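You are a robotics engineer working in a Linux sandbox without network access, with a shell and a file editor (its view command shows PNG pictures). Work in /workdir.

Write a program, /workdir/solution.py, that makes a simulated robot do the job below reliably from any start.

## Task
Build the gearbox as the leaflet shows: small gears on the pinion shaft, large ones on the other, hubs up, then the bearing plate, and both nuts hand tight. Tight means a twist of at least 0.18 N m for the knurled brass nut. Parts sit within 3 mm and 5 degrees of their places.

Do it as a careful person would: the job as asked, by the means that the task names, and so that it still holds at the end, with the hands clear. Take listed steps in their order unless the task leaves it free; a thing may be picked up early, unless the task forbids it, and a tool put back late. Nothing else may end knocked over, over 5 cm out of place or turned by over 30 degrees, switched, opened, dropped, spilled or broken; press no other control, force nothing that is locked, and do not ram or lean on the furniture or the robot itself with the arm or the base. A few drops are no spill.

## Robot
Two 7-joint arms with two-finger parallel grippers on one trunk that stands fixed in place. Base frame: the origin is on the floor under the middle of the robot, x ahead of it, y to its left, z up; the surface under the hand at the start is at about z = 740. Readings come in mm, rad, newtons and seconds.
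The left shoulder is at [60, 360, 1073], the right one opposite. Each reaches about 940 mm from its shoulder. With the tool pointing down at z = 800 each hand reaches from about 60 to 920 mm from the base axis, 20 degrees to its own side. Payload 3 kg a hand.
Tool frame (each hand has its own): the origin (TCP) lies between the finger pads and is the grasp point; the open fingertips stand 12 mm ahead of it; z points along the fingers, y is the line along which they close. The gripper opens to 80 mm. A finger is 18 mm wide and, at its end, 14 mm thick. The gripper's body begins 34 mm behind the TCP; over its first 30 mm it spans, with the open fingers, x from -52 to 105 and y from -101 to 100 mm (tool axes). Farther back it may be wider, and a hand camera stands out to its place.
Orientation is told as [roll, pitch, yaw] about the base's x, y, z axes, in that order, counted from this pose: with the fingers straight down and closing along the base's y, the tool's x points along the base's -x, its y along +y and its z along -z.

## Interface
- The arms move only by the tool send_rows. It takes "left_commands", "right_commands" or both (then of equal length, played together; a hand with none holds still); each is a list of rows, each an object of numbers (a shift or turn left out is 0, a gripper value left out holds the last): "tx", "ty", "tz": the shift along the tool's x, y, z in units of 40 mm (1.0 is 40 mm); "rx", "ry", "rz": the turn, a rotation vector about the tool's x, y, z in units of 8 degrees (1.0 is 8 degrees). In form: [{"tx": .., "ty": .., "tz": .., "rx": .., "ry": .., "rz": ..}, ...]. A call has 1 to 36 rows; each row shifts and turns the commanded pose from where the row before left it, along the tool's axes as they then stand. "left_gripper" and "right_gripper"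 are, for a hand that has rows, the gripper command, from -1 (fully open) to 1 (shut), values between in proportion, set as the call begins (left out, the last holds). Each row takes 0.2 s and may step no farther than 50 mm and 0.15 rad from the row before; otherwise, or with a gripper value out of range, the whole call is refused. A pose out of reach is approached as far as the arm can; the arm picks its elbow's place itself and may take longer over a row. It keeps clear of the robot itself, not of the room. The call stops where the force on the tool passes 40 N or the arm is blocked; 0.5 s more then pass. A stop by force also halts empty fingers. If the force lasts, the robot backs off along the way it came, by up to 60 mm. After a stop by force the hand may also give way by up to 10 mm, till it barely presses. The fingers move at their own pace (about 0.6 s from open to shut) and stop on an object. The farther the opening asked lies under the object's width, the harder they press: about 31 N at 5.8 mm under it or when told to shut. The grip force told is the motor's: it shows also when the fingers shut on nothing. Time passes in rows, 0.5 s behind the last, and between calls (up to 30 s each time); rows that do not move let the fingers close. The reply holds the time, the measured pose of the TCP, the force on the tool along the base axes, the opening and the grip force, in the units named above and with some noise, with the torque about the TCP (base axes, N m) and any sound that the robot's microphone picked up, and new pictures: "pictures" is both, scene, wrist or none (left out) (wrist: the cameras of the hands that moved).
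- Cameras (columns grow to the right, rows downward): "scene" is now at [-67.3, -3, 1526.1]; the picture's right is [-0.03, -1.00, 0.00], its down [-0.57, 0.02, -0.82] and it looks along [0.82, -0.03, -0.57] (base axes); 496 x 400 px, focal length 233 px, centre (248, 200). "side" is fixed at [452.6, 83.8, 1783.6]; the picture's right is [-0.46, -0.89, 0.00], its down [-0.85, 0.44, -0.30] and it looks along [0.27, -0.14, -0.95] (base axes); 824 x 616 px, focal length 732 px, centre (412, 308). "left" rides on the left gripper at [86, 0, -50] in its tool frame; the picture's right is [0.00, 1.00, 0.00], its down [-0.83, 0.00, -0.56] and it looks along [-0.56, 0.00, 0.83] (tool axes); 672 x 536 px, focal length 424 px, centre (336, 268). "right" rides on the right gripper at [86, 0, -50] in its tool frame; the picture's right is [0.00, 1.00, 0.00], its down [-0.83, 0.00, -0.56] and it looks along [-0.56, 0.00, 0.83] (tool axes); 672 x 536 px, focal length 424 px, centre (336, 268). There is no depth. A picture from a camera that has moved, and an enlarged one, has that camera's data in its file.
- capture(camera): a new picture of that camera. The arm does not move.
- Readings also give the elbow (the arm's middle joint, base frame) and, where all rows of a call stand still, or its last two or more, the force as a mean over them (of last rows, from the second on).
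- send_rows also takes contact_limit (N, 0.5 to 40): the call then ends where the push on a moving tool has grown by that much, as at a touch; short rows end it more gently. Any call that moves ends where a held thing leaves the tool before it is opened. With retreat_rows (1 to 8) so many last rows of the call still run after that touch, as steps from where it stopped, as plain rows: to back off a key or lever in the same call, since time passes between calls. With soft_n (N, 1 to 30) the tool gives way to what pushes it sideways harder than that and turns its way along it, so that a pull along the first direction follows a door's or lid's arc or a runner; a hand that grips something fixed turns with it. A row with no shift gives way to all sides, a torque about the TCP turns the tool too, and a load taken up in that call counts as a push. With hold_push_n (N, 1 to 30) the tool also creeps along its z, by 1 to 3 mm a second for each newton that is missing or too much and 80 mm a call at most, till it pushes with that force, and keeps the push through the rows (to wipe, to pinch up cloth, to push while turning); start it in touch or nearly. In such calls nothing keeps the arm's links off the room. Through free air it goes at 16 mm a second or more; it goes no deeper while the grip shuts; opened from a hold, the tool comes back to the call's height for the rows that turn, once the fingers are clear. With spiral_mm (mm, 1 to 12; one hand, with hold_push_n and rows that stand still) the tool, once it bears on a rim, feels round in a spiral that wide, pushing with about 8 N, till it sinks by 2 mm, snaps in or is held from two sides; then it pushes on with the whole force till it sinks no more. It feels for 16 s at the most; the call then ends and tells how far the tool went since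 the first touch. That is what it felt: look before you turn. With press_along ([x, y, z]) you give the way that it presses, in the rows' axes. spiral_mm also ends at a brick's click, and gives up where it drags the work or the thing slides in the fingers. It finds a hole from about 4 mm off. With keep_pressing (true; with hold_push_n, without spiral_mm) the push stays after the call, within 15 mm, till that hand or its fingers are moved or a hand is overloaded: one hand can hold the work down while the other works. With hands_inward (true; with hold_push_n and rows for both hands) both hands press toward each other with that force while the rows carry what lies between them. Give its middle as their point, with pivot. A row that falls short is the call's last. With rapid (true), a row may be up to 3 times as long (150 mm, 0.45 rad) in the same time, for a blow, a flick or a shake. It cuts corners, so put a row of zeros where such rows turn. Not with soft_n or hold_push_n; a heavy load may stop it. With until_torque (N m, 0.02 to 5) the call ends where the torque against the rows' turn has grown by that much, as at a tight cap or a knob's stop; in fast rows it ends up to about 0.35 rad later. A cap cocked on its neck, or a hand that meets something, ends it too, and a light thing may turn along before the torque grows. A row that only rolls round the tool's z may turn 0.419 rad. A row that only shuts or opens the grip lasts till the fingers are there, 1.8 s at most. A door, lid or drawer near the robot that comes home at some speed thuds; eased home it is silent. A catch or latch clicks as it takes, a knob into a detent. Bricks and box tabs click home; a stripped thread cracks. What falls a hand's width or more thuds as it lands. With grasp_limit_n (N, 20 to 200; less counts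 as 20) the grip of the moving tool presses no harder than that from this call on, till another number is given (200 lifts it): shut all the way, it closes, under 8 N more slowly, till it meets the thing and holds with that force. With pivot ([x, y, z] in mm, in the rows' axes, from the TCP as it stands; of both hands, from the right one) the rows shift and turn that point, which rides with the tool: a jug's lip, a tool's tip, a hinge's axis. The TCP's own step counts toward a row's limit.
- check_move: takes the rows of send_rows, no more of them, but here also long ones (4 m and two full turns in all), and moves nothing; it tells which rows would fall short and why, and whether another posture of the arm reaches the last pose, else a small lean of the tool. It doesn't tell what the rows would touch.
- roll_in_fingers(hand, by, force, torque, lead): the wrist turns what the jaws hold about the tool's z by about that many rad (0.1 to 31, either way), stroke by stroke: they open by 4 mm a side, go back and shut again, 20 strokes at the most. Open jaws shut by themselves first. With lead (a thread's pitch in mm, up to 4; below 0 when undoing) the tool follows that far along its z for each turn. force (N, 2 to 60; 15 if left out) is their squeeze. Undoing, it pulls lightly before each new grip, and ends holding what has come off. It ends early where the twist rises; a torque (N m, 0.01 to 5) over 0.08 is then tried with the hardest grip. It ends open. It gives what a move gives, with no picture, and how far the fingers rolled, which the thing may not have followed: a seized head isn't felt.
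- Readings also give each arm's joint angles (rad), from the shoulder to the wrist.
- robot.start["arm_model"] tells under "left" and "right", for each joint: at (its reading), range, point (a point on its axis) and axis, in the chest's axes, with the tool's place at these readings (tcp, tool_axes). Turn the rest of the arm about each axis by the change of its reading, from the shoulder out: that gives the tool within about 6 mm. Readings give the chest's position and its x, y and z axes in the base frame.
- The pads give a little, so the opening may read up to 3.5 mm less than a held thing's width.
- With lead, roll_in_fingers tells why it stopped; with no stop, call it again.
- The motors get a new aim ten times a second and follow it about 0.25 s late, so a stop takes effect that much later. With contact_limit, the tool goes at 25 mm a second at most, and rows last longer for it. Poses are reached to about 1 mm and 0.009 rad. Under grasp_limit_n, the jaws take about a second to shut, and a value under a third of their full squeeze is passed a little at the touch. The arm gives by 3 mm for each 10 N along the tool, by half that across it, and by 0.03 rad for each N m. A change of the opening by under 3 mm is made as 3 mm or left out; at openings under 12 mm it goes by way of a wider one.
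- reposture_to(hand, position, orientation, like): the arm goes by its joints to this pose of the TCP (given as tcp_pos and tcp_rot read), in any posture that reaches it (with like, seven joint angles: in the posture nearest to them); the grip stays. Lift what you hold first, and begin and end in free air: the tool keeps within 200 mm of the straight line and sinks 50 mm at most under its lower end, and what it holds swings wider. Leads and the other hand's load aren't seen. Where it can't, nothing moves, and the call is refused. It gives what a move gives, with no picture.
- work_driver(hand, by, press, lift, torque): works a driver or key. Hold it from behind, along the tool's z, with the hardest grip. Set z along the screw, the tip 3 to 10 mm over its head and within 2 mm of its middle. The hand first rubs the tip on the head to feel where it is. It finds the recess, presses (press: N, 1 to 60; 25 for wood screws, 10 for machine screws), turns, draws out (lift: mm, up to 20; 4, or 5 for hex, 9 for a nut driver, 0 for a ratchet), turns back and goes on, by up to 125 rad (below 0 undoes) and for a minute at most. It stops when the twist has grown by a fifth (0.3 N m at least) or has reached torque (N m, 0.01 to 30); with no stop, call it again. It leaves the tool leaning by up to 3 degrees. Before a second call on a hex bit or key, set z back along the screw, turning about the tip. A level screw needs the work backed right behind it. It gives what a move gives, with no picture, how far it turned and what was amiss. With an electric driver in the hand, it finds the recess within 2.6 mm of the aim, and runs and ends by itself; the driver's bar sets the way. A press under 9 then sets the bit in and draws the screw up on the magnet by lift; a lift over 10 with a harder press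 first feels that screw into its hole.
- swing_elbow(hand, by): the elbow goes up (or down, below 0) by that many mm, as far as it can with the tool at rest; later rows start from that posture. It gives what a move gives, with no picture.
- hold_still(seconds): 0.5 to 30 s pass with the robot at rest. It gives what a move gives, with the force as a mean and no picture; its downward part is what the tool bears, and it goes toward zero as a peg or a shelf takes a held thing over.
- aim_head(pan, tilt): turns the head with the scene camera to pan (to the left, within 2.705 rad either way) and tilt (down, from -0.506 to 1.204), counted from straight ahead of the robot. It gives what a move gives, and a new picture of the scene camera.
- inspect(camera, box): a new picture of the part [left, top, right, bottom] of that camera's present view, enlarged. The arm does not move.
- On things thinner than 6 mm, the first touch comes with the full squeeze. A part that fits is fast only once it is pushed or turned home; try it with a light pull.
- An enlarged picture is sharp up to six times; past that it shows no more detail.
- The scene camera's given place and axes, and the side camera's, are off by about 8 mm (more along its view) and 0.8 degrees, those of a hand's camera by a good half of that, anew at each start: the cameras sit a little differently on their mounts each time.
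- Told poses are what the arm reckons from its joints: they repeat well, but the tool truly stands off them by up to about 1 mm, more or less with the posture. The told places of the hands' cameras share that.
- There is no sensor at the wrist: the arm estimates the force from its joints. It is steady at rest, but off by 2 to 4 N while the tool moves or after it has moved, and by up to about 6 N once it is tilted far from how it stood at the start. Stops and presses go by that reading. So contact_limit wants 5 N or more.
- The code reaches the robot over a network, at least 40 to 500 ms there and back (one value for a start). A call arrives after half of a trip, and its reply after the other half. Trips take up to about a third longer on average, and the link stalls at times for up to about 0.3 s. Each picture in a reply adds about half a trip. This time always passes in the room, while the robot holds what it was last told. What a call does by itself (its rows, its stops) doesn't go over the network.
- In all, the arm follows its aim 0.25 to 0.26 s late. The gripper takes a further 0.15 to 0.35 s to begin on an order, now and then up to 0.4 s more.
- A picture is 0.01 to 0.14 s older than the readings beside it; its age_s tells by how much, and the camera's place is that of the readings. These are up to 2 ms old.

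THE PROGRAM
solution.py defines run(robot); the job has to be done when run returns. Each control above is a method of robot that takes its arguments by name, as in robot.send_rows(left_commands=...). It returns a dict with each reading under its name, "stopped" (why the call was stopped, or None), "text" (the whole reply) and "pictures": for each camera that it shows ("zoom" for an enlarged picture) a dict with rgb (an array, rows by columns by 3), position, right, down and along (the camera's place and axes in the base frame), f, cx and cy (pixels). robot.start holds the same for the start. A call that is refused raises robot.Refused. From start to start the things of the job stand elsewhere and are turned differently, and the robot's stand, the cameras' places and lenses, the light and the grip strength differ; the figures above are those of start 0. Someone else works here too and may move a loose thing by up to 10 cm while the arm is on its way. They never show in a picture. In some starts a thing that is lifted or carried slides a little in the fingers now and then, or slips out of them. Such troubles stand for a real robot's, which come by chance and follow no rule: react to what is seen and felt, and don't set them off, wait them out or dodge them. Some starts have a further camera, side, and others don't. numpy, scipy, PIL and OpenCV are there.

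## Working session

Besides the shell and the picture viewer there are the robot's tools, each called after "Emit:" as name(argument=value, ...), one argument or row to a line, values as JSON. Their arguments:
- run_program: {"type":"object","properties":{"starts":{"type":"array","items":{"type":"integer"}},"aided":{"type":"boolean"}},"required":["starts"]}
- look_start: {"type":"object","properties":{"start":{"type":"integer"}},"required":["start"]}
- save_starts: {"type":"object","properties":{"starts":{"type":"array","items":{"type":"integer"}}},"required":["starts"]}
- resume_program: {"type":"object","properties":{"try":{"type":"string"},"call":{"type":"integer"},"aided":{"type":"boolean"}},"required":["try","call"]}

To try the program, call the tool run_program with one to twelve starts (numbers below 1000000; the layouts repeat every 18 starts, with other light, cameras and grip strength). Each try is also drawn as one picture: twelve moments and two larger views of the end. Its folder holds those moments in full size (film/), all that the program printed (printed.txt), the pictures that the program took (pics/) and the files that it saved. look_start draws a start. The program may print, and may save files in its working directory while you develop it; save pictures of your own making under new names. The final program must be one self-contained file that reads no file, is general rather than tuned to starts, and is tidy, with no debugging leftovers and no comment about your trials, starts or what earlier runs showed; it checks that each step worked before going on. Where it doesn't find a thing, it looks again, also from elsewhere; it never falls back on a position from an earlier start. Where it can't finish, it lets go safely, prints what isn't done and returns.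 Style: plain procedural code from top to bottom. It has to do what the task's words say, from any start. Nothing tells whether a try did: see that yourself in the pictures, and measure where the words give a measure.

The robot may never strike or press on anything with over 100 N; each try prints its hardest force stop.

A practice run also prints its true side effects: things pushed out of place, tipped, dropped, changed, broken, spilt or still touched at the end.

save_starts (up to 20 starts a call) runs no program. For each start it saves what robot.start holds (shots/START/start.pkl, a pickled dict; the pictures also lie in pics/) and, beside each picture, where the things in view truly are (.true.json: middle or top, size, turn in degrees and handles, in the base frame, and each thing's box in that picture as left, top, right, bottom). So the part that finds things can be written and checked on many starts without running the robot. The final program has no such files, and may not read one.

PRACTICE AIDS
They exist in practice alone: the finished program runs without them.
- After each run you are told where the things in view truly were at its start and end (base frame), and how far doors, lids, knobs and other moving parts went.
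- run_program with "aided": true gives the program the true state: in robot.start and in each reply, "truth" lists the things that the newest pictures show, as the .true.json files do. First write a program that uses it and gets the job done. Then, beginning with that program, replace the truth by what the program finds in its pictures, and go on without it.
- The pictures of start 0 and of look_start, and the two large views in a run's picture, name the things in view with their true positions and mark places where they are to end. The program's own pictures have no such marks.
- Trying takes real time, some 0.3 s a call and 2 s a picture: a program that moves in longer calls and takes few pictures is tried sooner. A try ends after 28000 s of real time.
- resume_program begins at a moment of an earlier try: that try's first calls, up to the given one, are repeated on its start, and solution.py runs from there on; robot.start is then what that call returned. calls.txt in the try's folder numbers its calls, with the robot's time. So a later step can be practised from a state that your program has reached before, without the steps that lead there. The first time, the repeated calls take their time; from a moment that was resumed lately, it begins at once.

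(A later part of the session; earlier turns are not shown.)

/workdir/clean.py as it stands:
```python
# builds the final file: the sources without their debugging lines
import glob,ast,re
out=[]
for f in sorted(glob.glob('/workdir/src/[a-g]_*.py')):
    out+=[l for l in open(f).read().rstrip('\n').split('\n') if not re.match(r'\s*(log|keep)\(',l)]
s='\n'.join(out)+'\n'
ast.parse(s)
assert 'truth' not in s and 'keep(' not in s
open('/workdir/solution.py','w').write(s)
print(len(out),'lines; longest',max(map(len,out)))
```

```bash
cd /workdir && python clean.py && cmp solution.py best_027.py && wc src/* && cat src/a_*.py src/b_*.py src/c_*.py
```

```text
1376 lines; longest 126
  101   478  3716 src/a_head.py
  217  1294 10565 src/b_see.py
  185  1279  9621 src/c_find.py
  246  1421 10609 src/d_move.py
  134   832  6747 src/e_survey.py
  346  2023 16699 src/f_hold.py
  179   852  7643 src/g_fit.py
   46   281  2319 src/z_debug.py
 1454  8460 67919 total
"""Builds the gearbox of the leaflet: shafts, gears, bearing plate, nuts.

All lengths are in mm, in the robot's base frame. A pose is a pair (position, axes). A part's own
origin is the middle of its underside, with z along its bore; the plate's and the housing's origin
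lies on the splined shaft's axis, with x towards the pinion shaft.
"""
import itertools

import cv2
import numpy as np
from scipy import ndimage
from scipy.spatial.transform import Rotation

TABLE = 740.0
UP = np.array([0.0, 0.0, 1.0])
DOWN_AXES = np.diag([-1.0, 1.0, -1.0])
CAMERA = (86.0, 0.0, -50.0)  # a hand's camera, in tool axes
SIDE = {'left': 1.0, 'right': -1.0}
BENCH = (530.0, 940.0, -560.0, 480.0)  # x and y limits of where parts are looked for

# Places along the housing, and the heights of its features above the table.
SPLINED, PINION, STUDS = 0.0, 48.0, (-54.0, 92.0)
BEARING_TOP, POST_TOP, STUD_TOP = 48.0, 124.0, 150.0
IN_BLOCK, BLOCK_PITCH = TABLE + 8.0, 70.0  # the height of the shafts' feet in their block, and their spacing
THREAD_PITCH = 1.25

# grip: the width where a part is held. tips: how high over its underside the fingertips then are.
SHAFT = dict(kind='shaft', grip=15.0)
GEAR = dict(kind='gear', height=18.0, grip=24.5, tips=11.0)
PLATE = dict(kind='plate', radius=19.0, height=12.0, grip=21.5, tips=3.5)
NUT = dict(kind='nut', radius=13.0, height=14.0, grip=25.0, tips=3.0)
HOUSING = dict(kind='housing')

# The parts in the leaflet's order. seat: place along the housing and height of the underside.
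PARTS = {
    'splined shaft': dict(SHAFT, radius=10.5, height=122.0, seat=(SPLINED, 31.0)),
    'pinion shaft': dict(SHAFT, radius=15.0, height=112.0, seat=(PINION, 31.0)),
    'large red gear': dict(GEAR, paint='red', radius=37.0, seat=(SPLINED, 51.0)),
    'large yellow gear': dict(GEAR, paint='yellow', radius=33.0, seat=(SPLINED, 69.0)),
    'small yellow gear': dict(GEAR, paint='yellow', radius=19.0, seat=(PINION, 69.0)),
    'large green gear': dict(GEAR, paint='green', radius=30.0, seat=(SPLINED, 87.0)),
    'small green gear': dict(GEAR, paint='green', radius=22.0, seat=(PINION, 87.0)),
    'large blue gear': dict(GEAR, paint='blue', radius=28.0, seat=(SPLINED, 105.0)),
    'small blue gear': dict(GEAR, paint='blue', radius=24.0, seat=(PINION, 105.0)),
    'bearing plate': dict(PLATE, seat=(SPLINED, POST_TOP)),
    'first nut': dict(NUT, seat=(STUDS[0], 134.0)),
    'second nut': dict(NUT, seat=(STUDS[1], 134.0)),
}

state = {}  # what is known of the robot and the bench


def upturned(part):
    """The shape of a gear or nut that lies on its head. blur: by how much its edges may stray."""
    if part['kind'] == 'gear':
        return dict(part, kind='upturned gear', grip=2 * part['radius'] - 1, tips=6.0, blur=0.5)
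    return dict(part, kind='upturned nut', blur=0.6)


# ---------------------------------------------------------------- geometry

def turned(rotvec):
    return Rotation.from_rotvec(rotvec).as_matrix()


def rotvec_of(axes):
    return Rotation.from_matrix(axes).as_rotvec()


def unit(v):
    return v / np.linalg.norm(v, axis=-1, keepdims=True)


def circle(count):
    angles = np.arange(count) * 2 * np.pi / count
    return np.stack([np.cos(angles), np.sin(angles), 0 * angles], axis=1)


def placed(pose, points):
    return pose[0] + np.asarray(points, float) @ pose[1].T


def combined(outer, inner):
    return placed(outer, inner[0]), outer[1] @ inner[1]


def inverted(pose):
    return -pose[0] @ pose[1], pose[1].T


def flat_pose(x, y, z=TABLE, yaw=0.0):
    return np.array([x, y, z], float), turned(UP * yaw)


def yaw_of(pose):
    return np.arctan2(pose[1][1, 0], pose[1][0, 0])


def gap(a, b):
    return np.hypot(a[0] - b[0], a[1] - b[1])


# ---------------------------------------------------------------- pictures

def camera_of(view):
    """The camera's pose, with the error of its mount taken out."""
    mount = state['mount'][view['hand']]
    return combined(view['told'], (mount[:3], turned(mount[3:])))


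def project(view, points):
    position, axes = camera_of(view)
    local = (points - position) @ axes
    return view['f'] * local[..., :2] / np.maximum(local[..., 2:], 1.0) + view['centre']


def make_view(picture, hand, tool, opening):
    axes = turned(rotvec_of(np.array([picture['right'], picture['down'], picture['along']], float).T))
    view = dict(hand=hand, tool=tool, opening=opening, rgb=picture['rgb'], f=picture['f'],
                told=(np.array(picture['position'], float), axes),
                centre=np.array([picture['cx'], picture['cy']]) - 0.5)
    develop(view)
    return view


def develop(view):
    """Adds maps of brightness and colour to a view. They are NaN where the fingers are."""
    smooth = cv2.GaussianBlur(view['rgb'].astype(np.float32), (0, 0), 0.7)
    log = np.log(smooth * state['gains'][view['hand']] + 12).astype(np.float32)
    hidden = np.zeros(log.shape[:2], np.uint8)
    half = view['opening'] / 2
    for side in (-1, 1):
        corners = [(x, side * (half + y), z) for x in (-10.5, 10.5)
                   for y, z in ((-0.5, 13), (15, 13), (-0.5, -12), (18, -6), (34, -36), (12, -36))]
        outline = project(view, placed(view['tool'], corners)).round().astype(np.int32)
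        cv2.fillConvexPoly(hidden, cv2.convexHull(outline), 1)
    log[hidden > 0] = np.nan
    redness = log[..., 0] - log[..., 1]
    warmth = (log[..., 0] + log[..., 1]) / 2 - log[..., 2]
    view['maps'] = dict(
        light=log.mean(axis=2),
        red=np.maximum(redness - 0.55 * abs(warmth), 0),
        green=np.maximum(-redness - 0.55 * abs(warmth), 0),
        yellow=np.maximum(warmth - 1.9 * abs(redness), 0),
        blue=np.maximum(-warmth, 0),
        grey=np.clip(1 - np.hypot(redness, warmth) / 0.5, 0, 1),
        not_wood=np.minimum(np.hypot(redness - 0.24, warmth - 0.46) / 0.35, 1))


def sample(view, feature, points):
    pixels = project(view, points)
    return ndimage.map_coordinates(view['maps'][feature], [pixels[..., 1], pixels[..., 0]], order=1, cval=np.nan)


def level_grid(z, box, step):
    x, y = np.meshgrid(np.arange(box[0], box[1], step), np.arange(box[2], box[3], step), indexing='ij')
    return np.stack([x, y, np.full(x.shape, z)], axis=-1)


def from_above(view, feature, grid):
    pixels = project(view, grid).astype(np.float32)
    return cv2.remap(view['maps'][feature], pixels[..., 0], pixels[..., 1], cv2.INTER_LINEAR, borderValue=np.nan)


def ring_contrast(image, step, inner, outer, margin):
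    """At every cell, by how much a ring around it stands out from what borders on the ring."""
    half = int((outer + margin) / step) + 1
    radius = np.hypot(*np.mgrid[-half:half + 1, -half:half + 1]) * step
    ring = (radius >= inner) & (radius <= outer)
    border = (radius >= inner - margin) & (radius <= outer + margin) & ~ring
    seen = np.isfinite(image).astype(np.float32)
    means = []
    for mask in (ring, border):
        kernel = (mask / mask.sum()).astype(np.float32)
        share = cv2.filter2D(seen, -1, kernel, borderType=cv2.BORDER_CONSTANT)
        total = cv2.filter2D(np.nan_to_num(image), -1, kernel, borderType=cv2.BORDER_CONSTANT)
        means.append(np.where(share > 0.6, total / np.maximum(share, 0.6), np.nan))
    return np.nan_to_num(means[0] - means[1])


def peaks(score, grid, least, count):
    tops = np.argwhere((score == ndimage.maximum_filter(score, 11)) & (score > least))
    tops = sorted(map(tuple, tops), key=lambda cell: -score[cell])
    return [grid[cell] for cell in tops[:count]]


def mean_seen(values):
    seen = np.isfinite(values)
    return values[seen].mean() if seen.mean() > 0.4 else np.nan


# ---------------------------------------------------------------- fitting a part's edges

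EDGE_STEP = 0.125
_REACH = np.arange(-3, 3.01, EDGE_STEP)
_RISE = _REACH * np.exp(-_REACH ** 2 / 0.6)
_RIDGE = (1 - _REACH ** 2 / 1.7) * np.exp(-_REACH ** 2 / 3.4)
_RIDGE -= _RIDGE.mean()
PROFILES = {name: 2 * k / abs(k).sum() for name, k in
            dict(rise=_RISE, fall=-_RISE, ridge=_RIDGE, trough=-_RIDGE).items()}


def rings_of(part):
    """The circles that show on a part: (feature, profile, least contrast, x of middle, radius, height)."""
    if part['kind'] == 'housing':
        return [('light', 'trough', 0.12, x, 12.86, BEARING_TOP) for x in (SPLINED, PINION)]
    if part['kind'] == 'plate':
        return ([('light', 'trough', 0.12, x, 12.5, 12.0) for x in (SPLINED, PINION)]
                + [('light', 'rise', 0.12, x, 4.4, 9.7) for x in STUDS])
    if part['kind'] == 'nut':
        return [('light', 'rise', 0.15, 0.0, 4.1, 13.4), ('yellow', 'fall', 0.08, 0.0, 12.4, 13.7)]
    if part['kind'] == 'upturned nut':
        return [('light', 'rise', 0.15, 0.0, 4.4, 13.6)] + [('yellow', 'fall', 0.08, 0.0, 12.5, z) for z in (0.5, 9.7)]
    if part['kind'] == 'upturned gear':
        return [(('light', 'grey'), 'either', 0.15, 0.0, radius, 18.0) for radius in (8.2, part['radius'] - 4.7)]
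    rings = [(part['paint'], 'rise', 0.04, 0.0, 9.15, 18.0), (part['paint'], 'fall', 0.04, 0.0, 11.9, 18.0)]
    if part['radius'] > 23:
        rings.append((part['paint'], 'ridge', 0.04, 0.0, part['radius'] - 7, 9.0))
    return rings


def outline_sides(towards_eye):
    """The directions from an upright shaft's axis to the two lines of its outline."""
    level = towards_eye * (1, 1, 0)
    along = 7.5 / np.linalg.norm(level, axis=-1, keepdims=True).clip(10)
    return [along * unit(level) + side * np.sqrt(1 - along ** 2) * np.cross(UP, unit(level)) for side in (-1, 1)]


def marks_of(part, eye):
    """Edge points that show from eye, in the part's frame: (feature, profile, least, points, normals, tangents)."""
    if part['kind'] == 'shaft':
        heights = np.linspace(38, part['height'] - 9, 30)[:, None] * UP
        return [(('light', 'grey'), 'either', 0.05, heights + 7.5 * side, np.tile(side, (30, 1)), np.tile(UP, (30, 1)))
                for side in outline_sides(eye)]
    marks = []
    for feature, profile, least, x, radius, height in rings_of(part):
        normals = circle(int(24 + 1.5 * radius))
        points = normals * radius + (x, 0, height)
        shows = np.ones(len(points), bool)
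        if part['kind'] in ('nut', 'upturned nut') and profile == 'fall':
            shows = (((eye - points) * normals).sum(axis=1) < 0) == (height > 1)
        if height < 10 and part['kind'] in ('gear', 'upturned nut'):  # the hub or collar hides some of the ring
            for level in (part['height'] - 4, part['height']):
                passing = points + (eye - points) * (level - height) / (eye[2] - height)
                shows &= np.hypot(passing[:, 0], passing[:, 1]) > (14.5 if part['kind'] == 'gear' else 9.5)
        marks.append((feature, profile, least, points[shows], normals[shows], np.cross(UP, normals[shows])))
    return marks


def profile_response(lines, profile):
    return np.lib.stride_tricks.sliding_window_view(lines, len(_REACH), axis=1) @ PROFILES[profile]


def seen_edges(view, part, pose, span):
    """Looks across each expected edge point for the real edge.

    Gives the points, the normals of the planes through the camera and the real edges, and the points'
    distances from those planes (NaN where no edge shows).
    """
    eye = camera_of(view)[0]
    offsets = np.arange(-span - 3, span + 3.01, EDGE_STEP)
    rim = len(_REACH) // 2
    found = []
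    for feature, profile, least, points, normals, tangents in marks_of(part, placed(inverted(pose), eye)):
        points, normals, tangents = placed(pose, points), normals @ pose[1].T, tangents @ pose[1].T
        lines = points[:, None] + normals[:, None] * offsets[:, None]
        if profile == 'either':
            response = sum(abs(profile_response(sample(view, f, lines), 'rise')) for f in feature)
        else:
            response = profile_response(sample(view, feature, lines), profile)
        in_view = np.isfinite(response[:, response.shape[1] // 2])
        response = np.nan_to_num(response)
        real = points + normals * offsets[rim + response.argmax(axis=1), None]
        planes = unit(np.cross(real - eye, tangents))
        misses = np.where(response.max(axis=1) > least, ((points - real) * planes).sum(axis=1), np.nan)
        found.append((points[in_view], planes[in_view], misses[in_view]))
    return [np.concatenate(column) for column in zip(*found)]


def robust_step(slopes, misses, freedom, drift, scale):
    """The change that brings the misses to zero, heedless of outliers; freedom bounds drift + change."""
    use = np.isfinite(misses)
    slopes, misses = slopes[use], misses[use]
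    prior = np.diag(1 / np.asarray(freedom, float) ** 2)
    change = np.zeros(len(freedom))
    for _ in range(8):
        weights = 1 / (1 + ((misses + slopes @ change) / scale) ** 2) / 0.4 ** 2
        change = -np.linalg.solve(slopes.T @ (slopes * weights[:, None]) + prior,
                                  slopes.T @ (weights * misses) + prior @ drift)
    return change


def fit(views, part, pose, freedom, frame=None, spans=(3.0, 1.5, 1.0)):
    """Moves a pose onto the edges in the views. freedom: likely shifts and turns, in frame (origin, axes).

    Gives the pose and the share of the edge points in view that agree with it.
    """
    origin, axes = frame or (pose[0], np.eye(3))
    drift, agree = np.zeros(6), 0.0
    for span in spans:
        points, planes, misses = map(np.concatenate, zip(*[seen_edges(view, part, pose, span) for view in views]))
        if np.isfinite(misses).sum() < 12:
            return pose, 0.0
        slopes = np.hstack([planes @ axes, np.cross(points - origin, planes) @ axes])
        change = robust_step(slopes, misses, freedom, drift, span / 4)
        drift += change
        turn = turned(axes @ change[3:])
        pose = origin + turn @ (pose[0] - origin) + axes @ change[:3], turn @ pose[1]
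        origin = origin + axes @ change[:3]
        pixel = np.linalg.norm(pose[0] - camera_of(views[0])[0]) / views[0]['f']
        agree = (abs(np.nan_to_num(misses + slopes @ change, nan=9.0)) < part.get('blur', 0.15) + pixel / 2).mean()
    return pose, agree


def on_level(part):
    """The freedom of a part that lies flat at a known height."""
    return 10, 10, 1e-3, 1e-5, 1e-5, 0.2 if part['kind'] in ('plate', 'housing') else 1e-5


# ---------------------------------------------------------------- finding things on the bench

def ring_mean(view, feature, pose, radius, height, x=0.0):
    return mean_seen(sample(view, feature, placed(pose, circle(36) * radius + (x, 0, height))))


def gear_likeness(view, part, pose):
    """How well the gear's size and painted ring suit what lies at the pose."""
    radius, paint = part['radius'], part['paint']
    size = ring_mean(view, 'not_wood', pose, radius - 4.5, 7) - ring_mean(view, 'not_wood', pose, radius + 3.5, 3)
    if radius < 23:
        return size
    beside = ring_mean(view, paint, pose, radius - 3.5, 8)
    ring = (ring_mean(view, paint, pose, radius - 7, 9) - beside) / max(ring_mean(view, paint, pose, 10.5, 18), 0.1)
    return size + 0.5 * min(ring, 1.0) - 0.15


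def spot_gears(view, box, paint):
    grid = level_grid(TABLE + 18, box, 1.0)
    contrast = ring_contrast(np.minimum(from_above(view, paint, grid), 0.4), 1.0, 9.1, 12.0, 2.5)
    found = []
    for spot in peaks(contrast, grid, 0.04, 5):
        pose = flat_pose(spot[0], spot[1])
        likeness, name = max((np.nan_to_num(gear_likeness(view, part, pose)), name)
                             for name, part in PARTS.items() if part.get('paint') == paint)
        if likeness > 0.3 and not ring_mean(view, paint, pose, 6.0, 18) > 0.6 * ring_mean(view, paint, pose, 10.5, 18):
            pose, agree = fit([view], PARTS[name], pose, on_level(PARTS[name]))
            if agree > 0.55:
                found.append((name, PARTS[name], pose, agree))
    return found


def radial_range(view, pose, ways, radii, height):
    """By how much the brightness typically varies across a ring-shaped face, along the given ways out."""
    values = sample(view, 'light', placed(pose, ways[:, None] * radii[:, None] + height * UP))
    return np.median(np.nan_to_num(np.ptp(values, axis=1)))


def fit_nut(view, pose):
    """Fits a nut that lies either way up. Gives its shape, its pose and the agreement."""
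    upright, over = (fit([view], part, pose, on_level(part)) for part in (NUT, upturned(NUT)))
    near_side = circle(36)[circle(36) @ unit(placed(inverted(pose), camera_of(view)[0]) * (1, 1, 0)) > 0.5]
    collar = radial_range(view, over[0], near_side, np.linspace(7, 11, 9), NUT['height']) > 0.33
    return (upturned(NUT), *over) if collar and over[1] > upright[1] + 0.1 else (NUT, *upright)


def spot_nuts(view, box):
    grid = level_grid(TABLE + 14, box, 1.0)
    brass = ring_contrast(np.minimum(from_above(view, 'yellow', grid), 0.4), 1.0, 5.0, 12.0, 4.0)
    hole = -ring_contrast(from_above(view, 'light', grid), 1.0, 0.0, 3.5, 5.0)
    found = []
    for spot in peaks(brass.clip(0) * hole.clip(0), grid, 0.02, 5):
        part, pose, agree = fit_nut(view, flat_pose(spot[0], spot[1]))
        radii = (7, 10) if part is NUT else (6, 8)
        face = sample(view, 'yellow', placed(pose, np.vstack([circle(24) * radius + 14 * UP for radius in radii])))
        if agree > 0.5 and mean_seen(face) > 0.12 and (face < 0.3 * mean_seen(face)).mean() < 0.1:
            found.append(('nut', part, pose, agree))
    return found


def spot_upturned_gear(view, box, name):
    """A gear on its head shows no paint, only a plain grey disc within its teeth."""
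    part = upturned(PARTS[name])
    grid = level_grid(TABLE + 16, box, 1.0)
    contrast = ring_contrast(from_above(view, 'not_wood', grid), 1.0, 0.0, part['radius'], 6.0)
    found = []
    for spot in peaks(contrast, grid, 0.25, 8):
        pose, agree = fit([view], part, flat_pose(spot[0], spot[1]), on_level(part), spans=(4.0, 2.0, 1.0))
        plain = (radial_range(view, pose, circle(36), np.linspace(10, part['radius'] - 6.5, 6), 18) < 0.15
                 and ring_mean(view, 'grey', pose, 10.5, 18) > 0.7)
        if plain and agree > 0.65 and clearance(placed(pose, circle(8) * part['radius'] / 2), obstacles()) > -3:
            found.append((name, part, pose, agree))
    return found


def seal_pairs(view, box, z):
    """Poses of two dark seal rings that lie as far apart as the shafts, taken both ways round."""
    grid = level_grid(z, box, 1.0)
    spots = peaks(-ring_contrast(from_above(view, 'light', grid), 1.0, 11.2, 14.2, 2.5), grid, 0.15, 10)
    return [(a[0], a[1], np.arctan2(b[1] - a[1], b[0] - a[0]))
            for a in spots for b in spots if abs(gap(a, b) - PINION) < 5.5]


def spot_plate(view, box):
    found = []
    for x, y, yaw in seal_pairs(view, box, TABLE + 12):
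        pose, agree = fit([view], PLATE, flat_pose(x, y, TABLE, yaw), on_level(PLATE))
        holes = [ring_mean(view, 'light', pose, 7.0, 10, stud) - ring_mean(view, 'light', pose, 2.5, 10, stud)
                 for stud in STUDS]
        if agree > 0.6 and mean_seen(np.array(holes)) > 0.25:
            found.append(('bearing plate', PLATE, pose, agree))
    return found


def spot_loose_parts(view, sought=None):
    """The gears, nuts and plate that lie flat on the bench where the view is steep and whole enough to trust.

    Gives (name, shape, pose) for each, the surest first. The sought gear is also looked for on its head.
    """
    eye = camera_of(view)[0]
    reach = 1.35 * (eye[2] - TABLE)
    box = (max(BENCH[0] - 30, eye[0] - reach - 60), min(BENCH[1], eye[0] + reach + 60),
           max(BENCH[2], eye[1] - reach - 60), min(BENCH[3], eye[1] + reach + 60))
    if box[1] - box[0] < 60 or box[3] - box[2] < 60:
        return []
    found = spot_nuts(view, box) + spot_plate(view, box)
    for paint in ('red', 'yellow', 'green', 'blue'):
        found += spot_gears(view, box, paint)
    if sought is not None and PARTS[sought]['kind'] == 'gear' and all(name != sought for name, *_ in found):
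        found += [(name, part, pose, 0.0) for name, part, pose, _ in spot_upturned_gear(view, box, sought)]
    sure = []
    for name, part, pose, _ in sorted(found, key=lambda spotted: -spotted[3]):
        whole = np.isfinite(sample(view, 'light', placed(pose, circle(16) * 13 + part['height'] * UP))).all()
        if whole and gap(pose[0], eye) < reach and all(gap(pose[0], other[0]) > 20 for _, _, other in sure):
            sure.append((name, part, pose))
    return sure


def spot_housing(view):
    """The housing is where two seal rings stand in line with the wide dark ring of the big bearing."""
    best, least = None, 0.35
    for x, y, yaw in seal_pairs(view, BENCH, TABLE + BEARING_TOP):
        pose = flat_pose(x, y, TABLE, yaw)
        for shift in level_grid(0.0, (-16, 17, -8, 9), 4.0).reshape(-1, 3):
            moved = placed(pose, shift), pose[1]
            dark = ring_mean(view, 'light', moved, 28, 43, 168) - ring_mean(view, 'light', moved, 19, 43, 168)
            if dark > least and ring_mean(view, 'grey', moved, 45, 20, 168) > 0.5:
                best, least = pose, dark
    return best


def shaft_likeness(views, spots):
    """For each spot, how plainly the outline of an upright shaft shows over it in all views."""
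    heights = np.linspace(TABLE + 48, TABLE + 108, 9)[:, None, None] * UP
    scores = []
    for view in views:
        edges = []
        for side in outline_sides(camera_of(view)[0] - spots):
            inside, outside = (spots * (1, 1, 0) + heights + side * radius for radius in (6.3, 8.7))
            step = sum(abs(sample(view, f, inside) - sample(view, f, outside)) for f in ('light', 'grey'))
            edges.append(np.minimum(step, 0.3))
        scores.append(np.nan_to_num(np.minimum(*edges), nan=0.03).mean(axis=0))
    return np.sqrt(scores).mean(axis=0) ** 2


def standing_shaft(views, part, spots):
    """The pose of a shaft that stands on one of the spots, from views on two sides, or None."""
    likeness = shaft_likeness(views, spots)
    pose, agree = fit(views, part, flat_pose(*spots[likeness.argmax()]), on_level(part), spans=(1.2, 1.0))
    return pose if likeness.max() > 0.09 and agree > 0.35 else None


def spots_around(middle, least, most, step=0.6):
    spots = level_grid(middle[2], (middle[0] - most, middle[0] + most, middle[1] - most, middle[1] + most), step)
    distance = np.linalg.norm(spots - middle, axis=-1)
    return spots[(distance >= least) & (distance <= most)]


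def spot_red_bands(view):
    """Where the pinion shaft may stand in its block, going by small patches of red."""
    grid = level_grid(TABLE + 39, BENCH, 2.0)
    red = ring_contrast(np.minimum(from_above(view, 'red', grid), 0.4), 2.0, 0.0, 9.0, 14.0)
    eye = camera_of(view)[0]
    return [(spot + 8 * unit(spot - eye)) * (1, 1, 0) + IN_BLOCK * UP for spot in peaks(red, grid, 0.06, 12)]


def spot_leaflet(views):
    """Points round the white leaflet's footprint: what is pale in every view that sees it."""
    grid = level_grid(TABLE, (BENCH[0], BENCH[1] + 160, BENCH[2], BENCH[3]), 4.0)
    seen, pale = 0, 0
    for view in views:
        light, grey = (from_above(view, feature, grid) for feature in ('light', 'grey'))
        white = (grey > 0.6) & (light > np.nanmedian(light[grey < 0.2]) + 0.1)
        pale = pale + ndimage.binary_closing(white, np.ones((7, 7))) * np.isfinite(light)
        seen = seen + np.isfinite(light)
    local = placed(inverted(state['housing']), grid)
    behind = local[..., 1] < np.where(abs(local[..., 0] - 74) < 200, -110, -70)
    sheet = ndimage.binary_opening((pale == seen) & (seen > 0) & behind, np.ones((5, 5)))
    if sheet.sum() < 200:
        return np.zeros((0, 2))
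    corners = cv2.convexHull(grid[sheet][:, :2].astype(np.float32))[:, 0]
    return np.vstack([np.linspace(a, b, int(gap(a, b) / 12) + 1, endpoint=False)
                      for a, b in zip(corners, np.roll(corners, 1, axis=0))])
```

```bash
cd /workdir && cat src/d_*.py src/e_*.py
```

```text
# ---------------------------------------------------------------- moving the arms

def command(control, **arguments):
    state['reply'] = getattr(state['robot'], control)(**arguments)
    return state['reply']


def tool_pose(hand):
    angles = state['reply'][hand + '_tcp_rot']
    return np.array(state['reply'][hand + '_tcp_pos'], float), Rotation.from_euler('xyz', angles).as_matrix() @ DOWN_AXES


def opening_of(hand):
    return state['reply'][hand + '_gripper_width']


def shoulder(hand):
    return np.array([60.0, 360.0 * SIDE[hand], 1073.0])


def turn_onto(a, b):
    """The least turn, as a rotation vector, that takes direction a to direction b."""
    axis = np.cross(a, b)
    return axis * np.arctan2(np.linalg.norm(axis), a @ b) / max(np.linalg.norm(axis), 1e-9)


def tool_axes(yaw, pitch=0.0, roll=0.0):
    """Fingers down and turned by yaw; pitch then tips them away from the camera's side, roll sideways."""
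    return turned(UP * yaw) @ turned((0, -pitch, 0)) @ turned((roll, 0, 0)) @ DOWN_AXES


def middle_yaw(hand, position):
    """The yaw at which the last joint stands in the middle of its range."""
    away = position - shoulder(hand)
    return np.arctan2(away[1], away[0]) - SIDE[hand] * np.pi / 4


def yaw_and_lean(hand, pose):
    lean = turn_onto(-UP, pose[1][:, 2])
    yaw = rotvec_of(turned(-lean) @ pose[1] @ DOWN_AXES)[2]
    middle = middle_yaw(hand, pose[0])
    return middle + (yaw - middle + np.pi) % (2 * np.pi) - np.pi, lean


def in_reach(hand, pose):
    wrist = pose[0] - 210 * pose[1][:, 2]
    back = shoulder(hand) - wrist
    wrist = wrist + 88 * unit(back - (back @ pose[1][:, 2]) * pose[1][:, 2])
    yaw = yaw_and_lean(hand, pose)[0]
    return np.linalg.norm(shoulder(hand) - wrist) < 710 and abs(yaw - middle_yaw(hand, pose[0])) < 2.7


def poses_between(hand, start, goal, step):
    (yaw0, lean0), (yaw1, lean1) = yaw_and_lean(hand, start), yaw_and_lean(hand, goal)
    swing = np.hypot(yaw1 - yaw0, np.linalg.norm(lean1 - lean0))
    count = int(max(np.linalg.norm(goal[0] - start[0]) / step, swing / 0.13)) + 1
    return [(start[0] + t * (goal[0] - start[0]),
             turned(lean0 + t * (lean1 - lean0)) @ tool_axes(yaw0 + t * (yaw1 - yaw0)))
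            for t in np.arange(1, count + 1) / count]


def rows_along(poses):
    rows = []
    for before, after in zip(poses, poses[1:]):
        shift, turn = combined(inverted(before), after)
        values = [*(shift / 40), *(np.degrees(rotvec_of(turn)) / 8)]
        rows.append(dict(zip(('tx', 'ty', 'tz', 'rx', 'ry', 'rz'), map(float, values))))
    return rows


def aim_of(hand):
    """The commanded pose, drawn a little towards the measured one so that it cannot drift."""
    measured, aim = tool_pose(hand), state['aim'].get(hand)
    if aim is None:
        return measured
    return aim[0] + 0.3 * (measured[0] - aim[0]), aim[1] @ turned(0.3 * rotvec_of(aim[1].T @ measured[1]))


def send(hand, rows, opening=None, **options):
    if opening is not None:
        options[hand + '_gripper'] = 1 - opening / 40
    reply = command('send_rows', **{hand + '_commands': rows}, **options)
    if reply['stopped']:
        state['aim'][hand] = None
    return reply


def move(hand, *goals, step=40.0, **options):
    """Moves the tool in straight lines through the goals. Gives why it stopped short, or None."""
    poses = [aim_of(hand)]
    for goal in goals:
        poses += poses_between(hand, poses[-1], goal, step)
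    rows = rows_along(poses)
    state['aim'][hand] = goals[-1]
    for first in range(0, len(rows), 36):
        reply = send(hand, rows[first:first + 36], **options)
        if reply['stopped']:
            return reply['stopped']
    if np.linalg.norm(tool_pose(hand)[0] - goals[-1][0]) > 6:
        state['aim'][hand] = None
        return 'fell short'
    return None


def raised(pose, by):
    return pose[0] + by * UP, pose[1]


def feel_down(hand, goal, limit=8.0):
    """Moves slowly to the goal. Tells whether a touch ended the move."""
    return move(hand, goal, step=4.0, contact_limit=limit) is not None


def press(hand, rows, force, **options):
    """Plays the rows while the tool pushes straight down with the force."""
    state['aim'][hand] = None
    return send(hand, rows, hold_push_n=force, press_along=(-UP @ tool_pose(hand)[1]).tolist(), **options)


def set_opening(hand, opening):
    send(hand, [{}], opening)
    return opening_of(hand)


def look(hand):
    reply = send(hand, [{}], pictures='wrist')
    return make_view(reply['pictures'][hand], hand, tool_pose(hand), opening_of(hand))


# ---------------------------------------------------------------- keeping clear of things

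def hand_points(opening):
    """Points on the skin of the fingers, the gripper's body, its camera and the wrist, in tool axes."""
    across = np.linspace(-101, 101, 19)
    fingers = [(x, side * (half + y), z) for side in (-1, 1) for x in (-9.5, 0, 9.5) for half in np.atleast_1d(opening) / 2
               for y, z in ((0, 12), (7, 12), (14, 12), (16, 2), (19, -6), (23, -15), (26, -24))]
    palm = [(x, y, -34) for x in (-20, -10, 0, 10, 20) for y in across]
    body = [(x, y, z) for x in (-25, 25) for y in across for z in (-75, -115, -160)]
    fittings = [(x, y, z) for x, z in ((-52, -42), (-36, -42), (-52, -82), (40, -75), (58, -64), (75, -52),
                                       (93, -47), (111, -56), (111, -85)) for y in (-18, -9, 0, 9, 18)]
    wrist = [point * 48 - z * UP for point in circle(16) for z in (105, 170)]
    return np.array(fingers + palm + body + fittings + wrist, float)


def solids_of(part):
    """Upright prisms that enclose a part, in its own frame: (x, y, half length, half width, rounding, top)."""
    if part['kind'] == 'block':
        return [(0, 0, 64, 32, 4, 24)]
    if part['kind'] == 'plate':
        columns = ([(x, 0, 19, 12) for x in (SPLINED, PINION)]
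                   + [(x, 0, 12.5, 10) for x in (STUDS[0], -40, -26, 24, 76, STUDS[1])])
    elif part['kind'] == 'gear':
        columns = [(0, 0, part['radius'], 9.5), (0, 0, 13, 18)]
    elif part['kind'] == 'shaft':
        columns = [(0, 0, part['radius'], 36), (0, 0, 7.5, part['height'])]
    elif part['kind'] == 'housing':
        columns = [(x, 0, radius, 51) for x, radius in ((-22, 62), (0, 62), (22, 61.5), (45, 58.5), (68, 55),
                                                        (92, 52), (115, 56), (140, 60), (168, 64))]
        columns += [(x, y, 6, 51) for x, y in ((227, 23), (216, -41), (176, 62), (153, -60), (95, -50), (24, 60),
                                               (-43, -57), (-62, 45), (-82, -11))]
        columns += [(x, 0, radius, top) for x in STUDS for radius, top in ((11, POST_TOP), (4, STUD_TOP))]
    else:
        columns = [(0, 0, part['radius'], part['height'])]
    base = [(-47, 0, 15, 85, 2, 22), (164, 0, 15, 85, 2, 22), (73, 0, 95, 0, 63, 32)] if part['kind'] == 'housing' else []
    return base + [(x, y, 0, 0, radius, top) for x, y, radius, top in columns]


def obstacles(but=None):
    """All that stands on the bench, as rows (x, y, cos, sin, half length, half width, rounding, top)."""
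    things = [(state['shapes'][name], pose) for name, pose in state['poses'].items() if name != but]
    things += [(dict(kind=kind), state[kind]) for kind in ('housing', 'block') if kind in state]
    solids = [(x, y, 1, 0, 0, 0, 7, 1050) for x, y in state['leaflet']]
    solids += [(x, y, 1, 0, 0, 0, 3, z) for x, y, z in state['touches']]
    for part, pose in things:
        for x, y, *size, top in solids_of(part):
            point = placed(pose, (x, y, top))
            solids.append((*point[:2], *pose[1][:2, 0], *size, point[2]))
    return np.array(solids, float).reshape(-1, 8)


def clearance(points, solids):
    """How far the points keep from the solids, up to 30; below zero where they cut into one."""
    points = points.reshape(-1, 3)
    middle = points.mean(axis=0)
    reach = np.hypot(*(points - middle)[:, :2].T).max() + solids[:, 4:7].sum(axis=1) + 30
    near = (np.hypot(*(solids[:, :2] - middle[:2]).T) < reach) & (solids[:, 7] > points[:, 2].min() - 30)
    x, y, cos, sin, length, width, rounding, top = solids[near].T
    dx, dy = points[:, :1] - x, points[:, 1:2] - y
    beside = np.hypot((abs(dx * cos + dy * sin) - length).clip(0), (abs(dy * cos - dx * sin) - width).clip(0)) - rounding
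    return np.maximum(beside, points[:, 2:] - top).min(initial=30.0)


def footprint(part):
    """Points on the underside of a part and round its edge, in its own frame."""
    return np.vstack([np.vstack([circle(16) * radius, (0, 0, 0)]) + (x, y, 0) for x, y, _, _, radius, _ in solids_of(part)])


def load_points(hand):
    if hand not in state['held']:
        return np.zeros((0, 3))
    name, hold = state['held'][hand]
    return placed(hold, footprint(state['shapes'][name]))


def travel(hand, goal, **options):
    """Takes the tool to the goal by way of the lowest level at which hand and load pass over everything."""
    start = aim_of(hand)
    body = np.vstack([hand_points(max(opening_of(hand), options.get('opening') or 0)), load_points(hand)])
    solids = obstacles()
    ends = min(clearance(placed(pose, body), solids) for pose in (start, goal))
    lowest = max(start[0][2], goal[0][2])
    for level in np.arange(lowest, max(lowest, 1040) + 16, 15):
        up, over = raised(start, level - start[0][2]), raised(goal, level - goal[0][2])
        if all(clearance(placed(pose, body), solids) > min(18, ends - 1) for pose in poses_between(hand, up, over, 15)):
            break
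    goals = [pose for pose, end in ((up, start), (over, goal)) if level > end[0][2] + 1]
    return move(hand, *goals, goal, step=30.0 if hand in state['held'] else 45.0, **options)


def park(hand):
    travel(hand, (np.array([480.0, 400.0 * SIDE[hand], 1000.0]), tool_axes(0.0)))


def other_hand(hand):
    return 'left' if hand == 'right' else 'right'


def use(hand):
    """Gives one hand the bench to itself."""
    if state.get('working') != hand:
        park(other_hand(hand))
        state['working'] = hand


def look_from(hand, position, yaw=0.0, pitch=0.0):
    """Takes a picture from the position, or from nearer to the shoulder if reach or room ask for that."""
    use(hand)
    stance, solids = (np.array(position, float), tool_axes(yaw, pitch)), obstacles()
    for _ in range(20):
        if in_reach(hand, stance) and clearance(placed(stance, hand_points(80)), solids) > 10:
            break
        stance = stance[0] + 10 * unit(shoulder(hand) - stance[0]), stance[1]
    travel(hand, stance, opening=80)
    return look(hand)


# ---------------------------------------------------------------- getting to know the bench

def find_housing():
    for x, y, pitch in ((640, -30, 0.0), (590, -30, -0.1), (680, -150, 0.0), (660, 90, 0.0), (720, -50, 0.0)):
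        view = look_from('right', (x, y, 1040), pitch=pitch)
        pose = spot_housing(view)
        if pose is not None:
            state['housing'] = pose
            return
    raise RuntimeError('the housing is not to be found')


def adjust_mount(views):
    """Fits the camera's mount and the housing's place to the bearings' seal rings in all views."""
    hand, drift = views[0]['hand'], np.zeros(9)
    freedom = 4, 4, 9, 0.008, 0.008, 0.008, *((10, 10, 0.1) if hand == 'right' else (1, 1, 0.005))
    housing = state['housing']
    for span in (None, None, 1.5, 1.0):
        slopes, misses = [], []
        for view in views:
            camera = camera_of(view)
            guess = housing
            if span is None:
                box = housing[0][0] - 90, housing[0][0] + 90, housing[0][1] - 90, housing[0][1] + 90
                poses = [flat_pose(x, y, TABLE, yaw) for x, y, yaw in seal_pairs(view, box, TABLE + BEARING_TOP)]
                guess = min(poses, key=lambda pose: gap(pose[0], housing[0]), default=housing)
            points, planes, miss = seen_edges(view, HOUSING, guess, span or 2.0)
            moved = placed(housing, placed(inverted(guess), points))
            misses.append(miss + ((moved - points) * planes).sum(axis=1))
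            slopes.append(np.hstack([-planes @ camera[1], -np.cross(moved - camera[0], planes) @ camera[1],
                                     planes[:, :2], np.cross(moved - housing[0], planes)[:, 2:]]))
        slopes, misses = np.vstack(slopes), np.concatenate(misses)
        change = robust_step(slopes, misses, freedom, drift, (span or 8.0) / 4)
        drift += change
        state['mount'][hand] = drift[:6].copy()
        housing = housing[0] + (change[6], change[7], 0), turned(UP * change[8]) @ housing[1]
    return housing, (abs(np.nan_to_num(misses + slopes @ change, nan=9.0)) < 0.4).mean()


def calibrate(hand):
    """Looks at the bearings from several sides to learn how the hand's camera sits and what it takes for grey."""
    seats = placed(state['housing'], (PINION / 2, 0, 0))
    inward = unit((shoulder(hand) - seats) * (1, 1, 0))
    middle = seats + (0 if hand == 'right' else 55) * inward
    views = [look_from(hand, middle + offset, yaw) for offset, yaw in (
        ((-60, 40, 290), 0.0), ((-60, -50 if hand == 'right' else 0, 290), 0.0), ((-10, 0, 190), 0.9 * SIDE[hand]),
        ((-10, 0, 190), -0.3 * SIDE[hand]), ((-10, 0, 190), -1.3 * SIDE[hand]))]
    housing, agree = adjust_mount(views)
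    log('calibrate', hand, state['mount'][hand], housing[0], agree)
    if agree < 0.6:
        raise RuntimeError(f'the {hand} camera does not show the bearings plainly')
    if hand == 'right':
        state['housing'] = housing
    steel = placed(housing, np.vstack([circle(40) * 17 + (x, 0, BEARING_TOP) for x in (SPLINED, PINION)]))
    pixels = [project(view, steel).round().astype(int).clip(0, np.array(view['rgb'].shape[1::-1]) - 1) for view in views]
    grey = np.median(np.vstack([view['rgb'][p[:, 1], p[:, 0]] for view, p in zip(views, pixels)]), axis=0)
    state['gains'][hand] = grey.mean() / grey
    for view in views[:2]:
        develop(view)
    return views[:2]


def loose_parts():
    return [name for name in PARTS if name not in state['fitted'] and all(name != n for n, _ in state['held'].values())]


def forget_round(point, distance):
    """Forgets where the loose parts near a point lie, so that they are looked for anew."""
    for name in loose_parts():
        if name in state['poses'] and PARTS[name]['kind'] != 'shaft' and gap(state['poses'][name][0], point) < distance:
            del state['poses'][name]


def note_parts(view, sought=None):
    """Brings the places of the loose parts that a view shows up to date."""
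    poses, free = state['poses'], loose_parts()
    for name, shape, pose in spot_loose_parts(view, sought):
        if name == 'nut':
            nuts = [nut for nut in free if PARTS[nut]['kind'] == 'nut']
            name = min(nuts, key=lambda nut: gap(poses[nut][0], pose[0]) if nut in poses else 15, default=None)
        if name in free:
            forget_round(pose[0], 20)
            poses[name], state['shapes'][name] = pose, shape
            free.remove(name)


# Stances (position, yaw, pitch) from which the bench is looked over.
SURVEY = {
    'right': [((600, -290, 1040), 0.0, -0.1), ((560, -60, 1000), 0.0, -0.1)],
    'left': [((590, 290, 1040), 0.0, -0.1), ((790, 210, 1000), -1.2, 0.0), ((770, 250, 1000), 0.0, 0.0)],
}
WIDER_SURVEY = {
    'right': [((620, -420, 980), 0.0, -0.3), ((780, -400, 980), 0.0, -0.1), ((780, -290, 980), 1.2, -0.1),
              ((560, -200, 960), 0.0, -0.3), ((640, -150, 980), 1.2, -0.1), ((760, -100, 1000), 0.0, -0.1)],
    'left': [((580, 100, 960), 0.0, -0.3), ((640, 400, 980), 0.0, -0.3), ((780, 380, 980), 0.0, -0.1),
             ((660, 120, 980), -1.2, -0.1), ((780, 120, 980), 0.0, 0.0)],
}


def find_shafts(views):
    """Finds the shafts in their block, from two near views of each patch of red that may be the pinion's band."""
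    red_gear = state['poses'].get('large red gear')
    for band in [band for view in views if view['hand'] == 'right' for band in spot_red_bands(view)]:
        if red_gear is not None and gap(band, red_gear[0]) < 55:
            continue
        sides = [look_from('right', band + (-70, y, 200), yaw, 0.1) for y, yaw in ((-130, 0.55), (20, -0.35))]
        pinion = standing_shaft(sides, PARTS['pinion shaft'], spots_around(band, 0, 14))
        if pinion is None:
            continue
        found = {'pinion shaft': pinion}
        if 'splined shaft' not in state['fitted']:
            splined = standing_shaft(sides, PARTS['splined shaft'], spots_around(pinion[0], BLOCK_PITCH - 3, BLOCK_PITCH + 3))
            if splined is None:
                continue
            found['splined shaft'] = splined
            middle, along = (pinion[0] + splined[0]) / 2, pinion[0] - splined[0]
            state['block'] = flat_pose(middle[0], middle[1], TABLE, np.arctan2(along[1], along[0]))
        state['poses'].update(found)
        state['sockets'].update({name: pose[0] for name, pose in found.items()})
        state['block views'] = sides
        return


def learn_bench():
    find_housing()
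    views = []
    for hand in ('right', 'left'):
        views += calibrate(hand)
        for stance in SURVEY[hand]:
            views.append(look_from(hand, *stance))
            note_parts(views[-1])
    state['leaflet'] = spot_leaflet(views)
    find_shafts(views)
```

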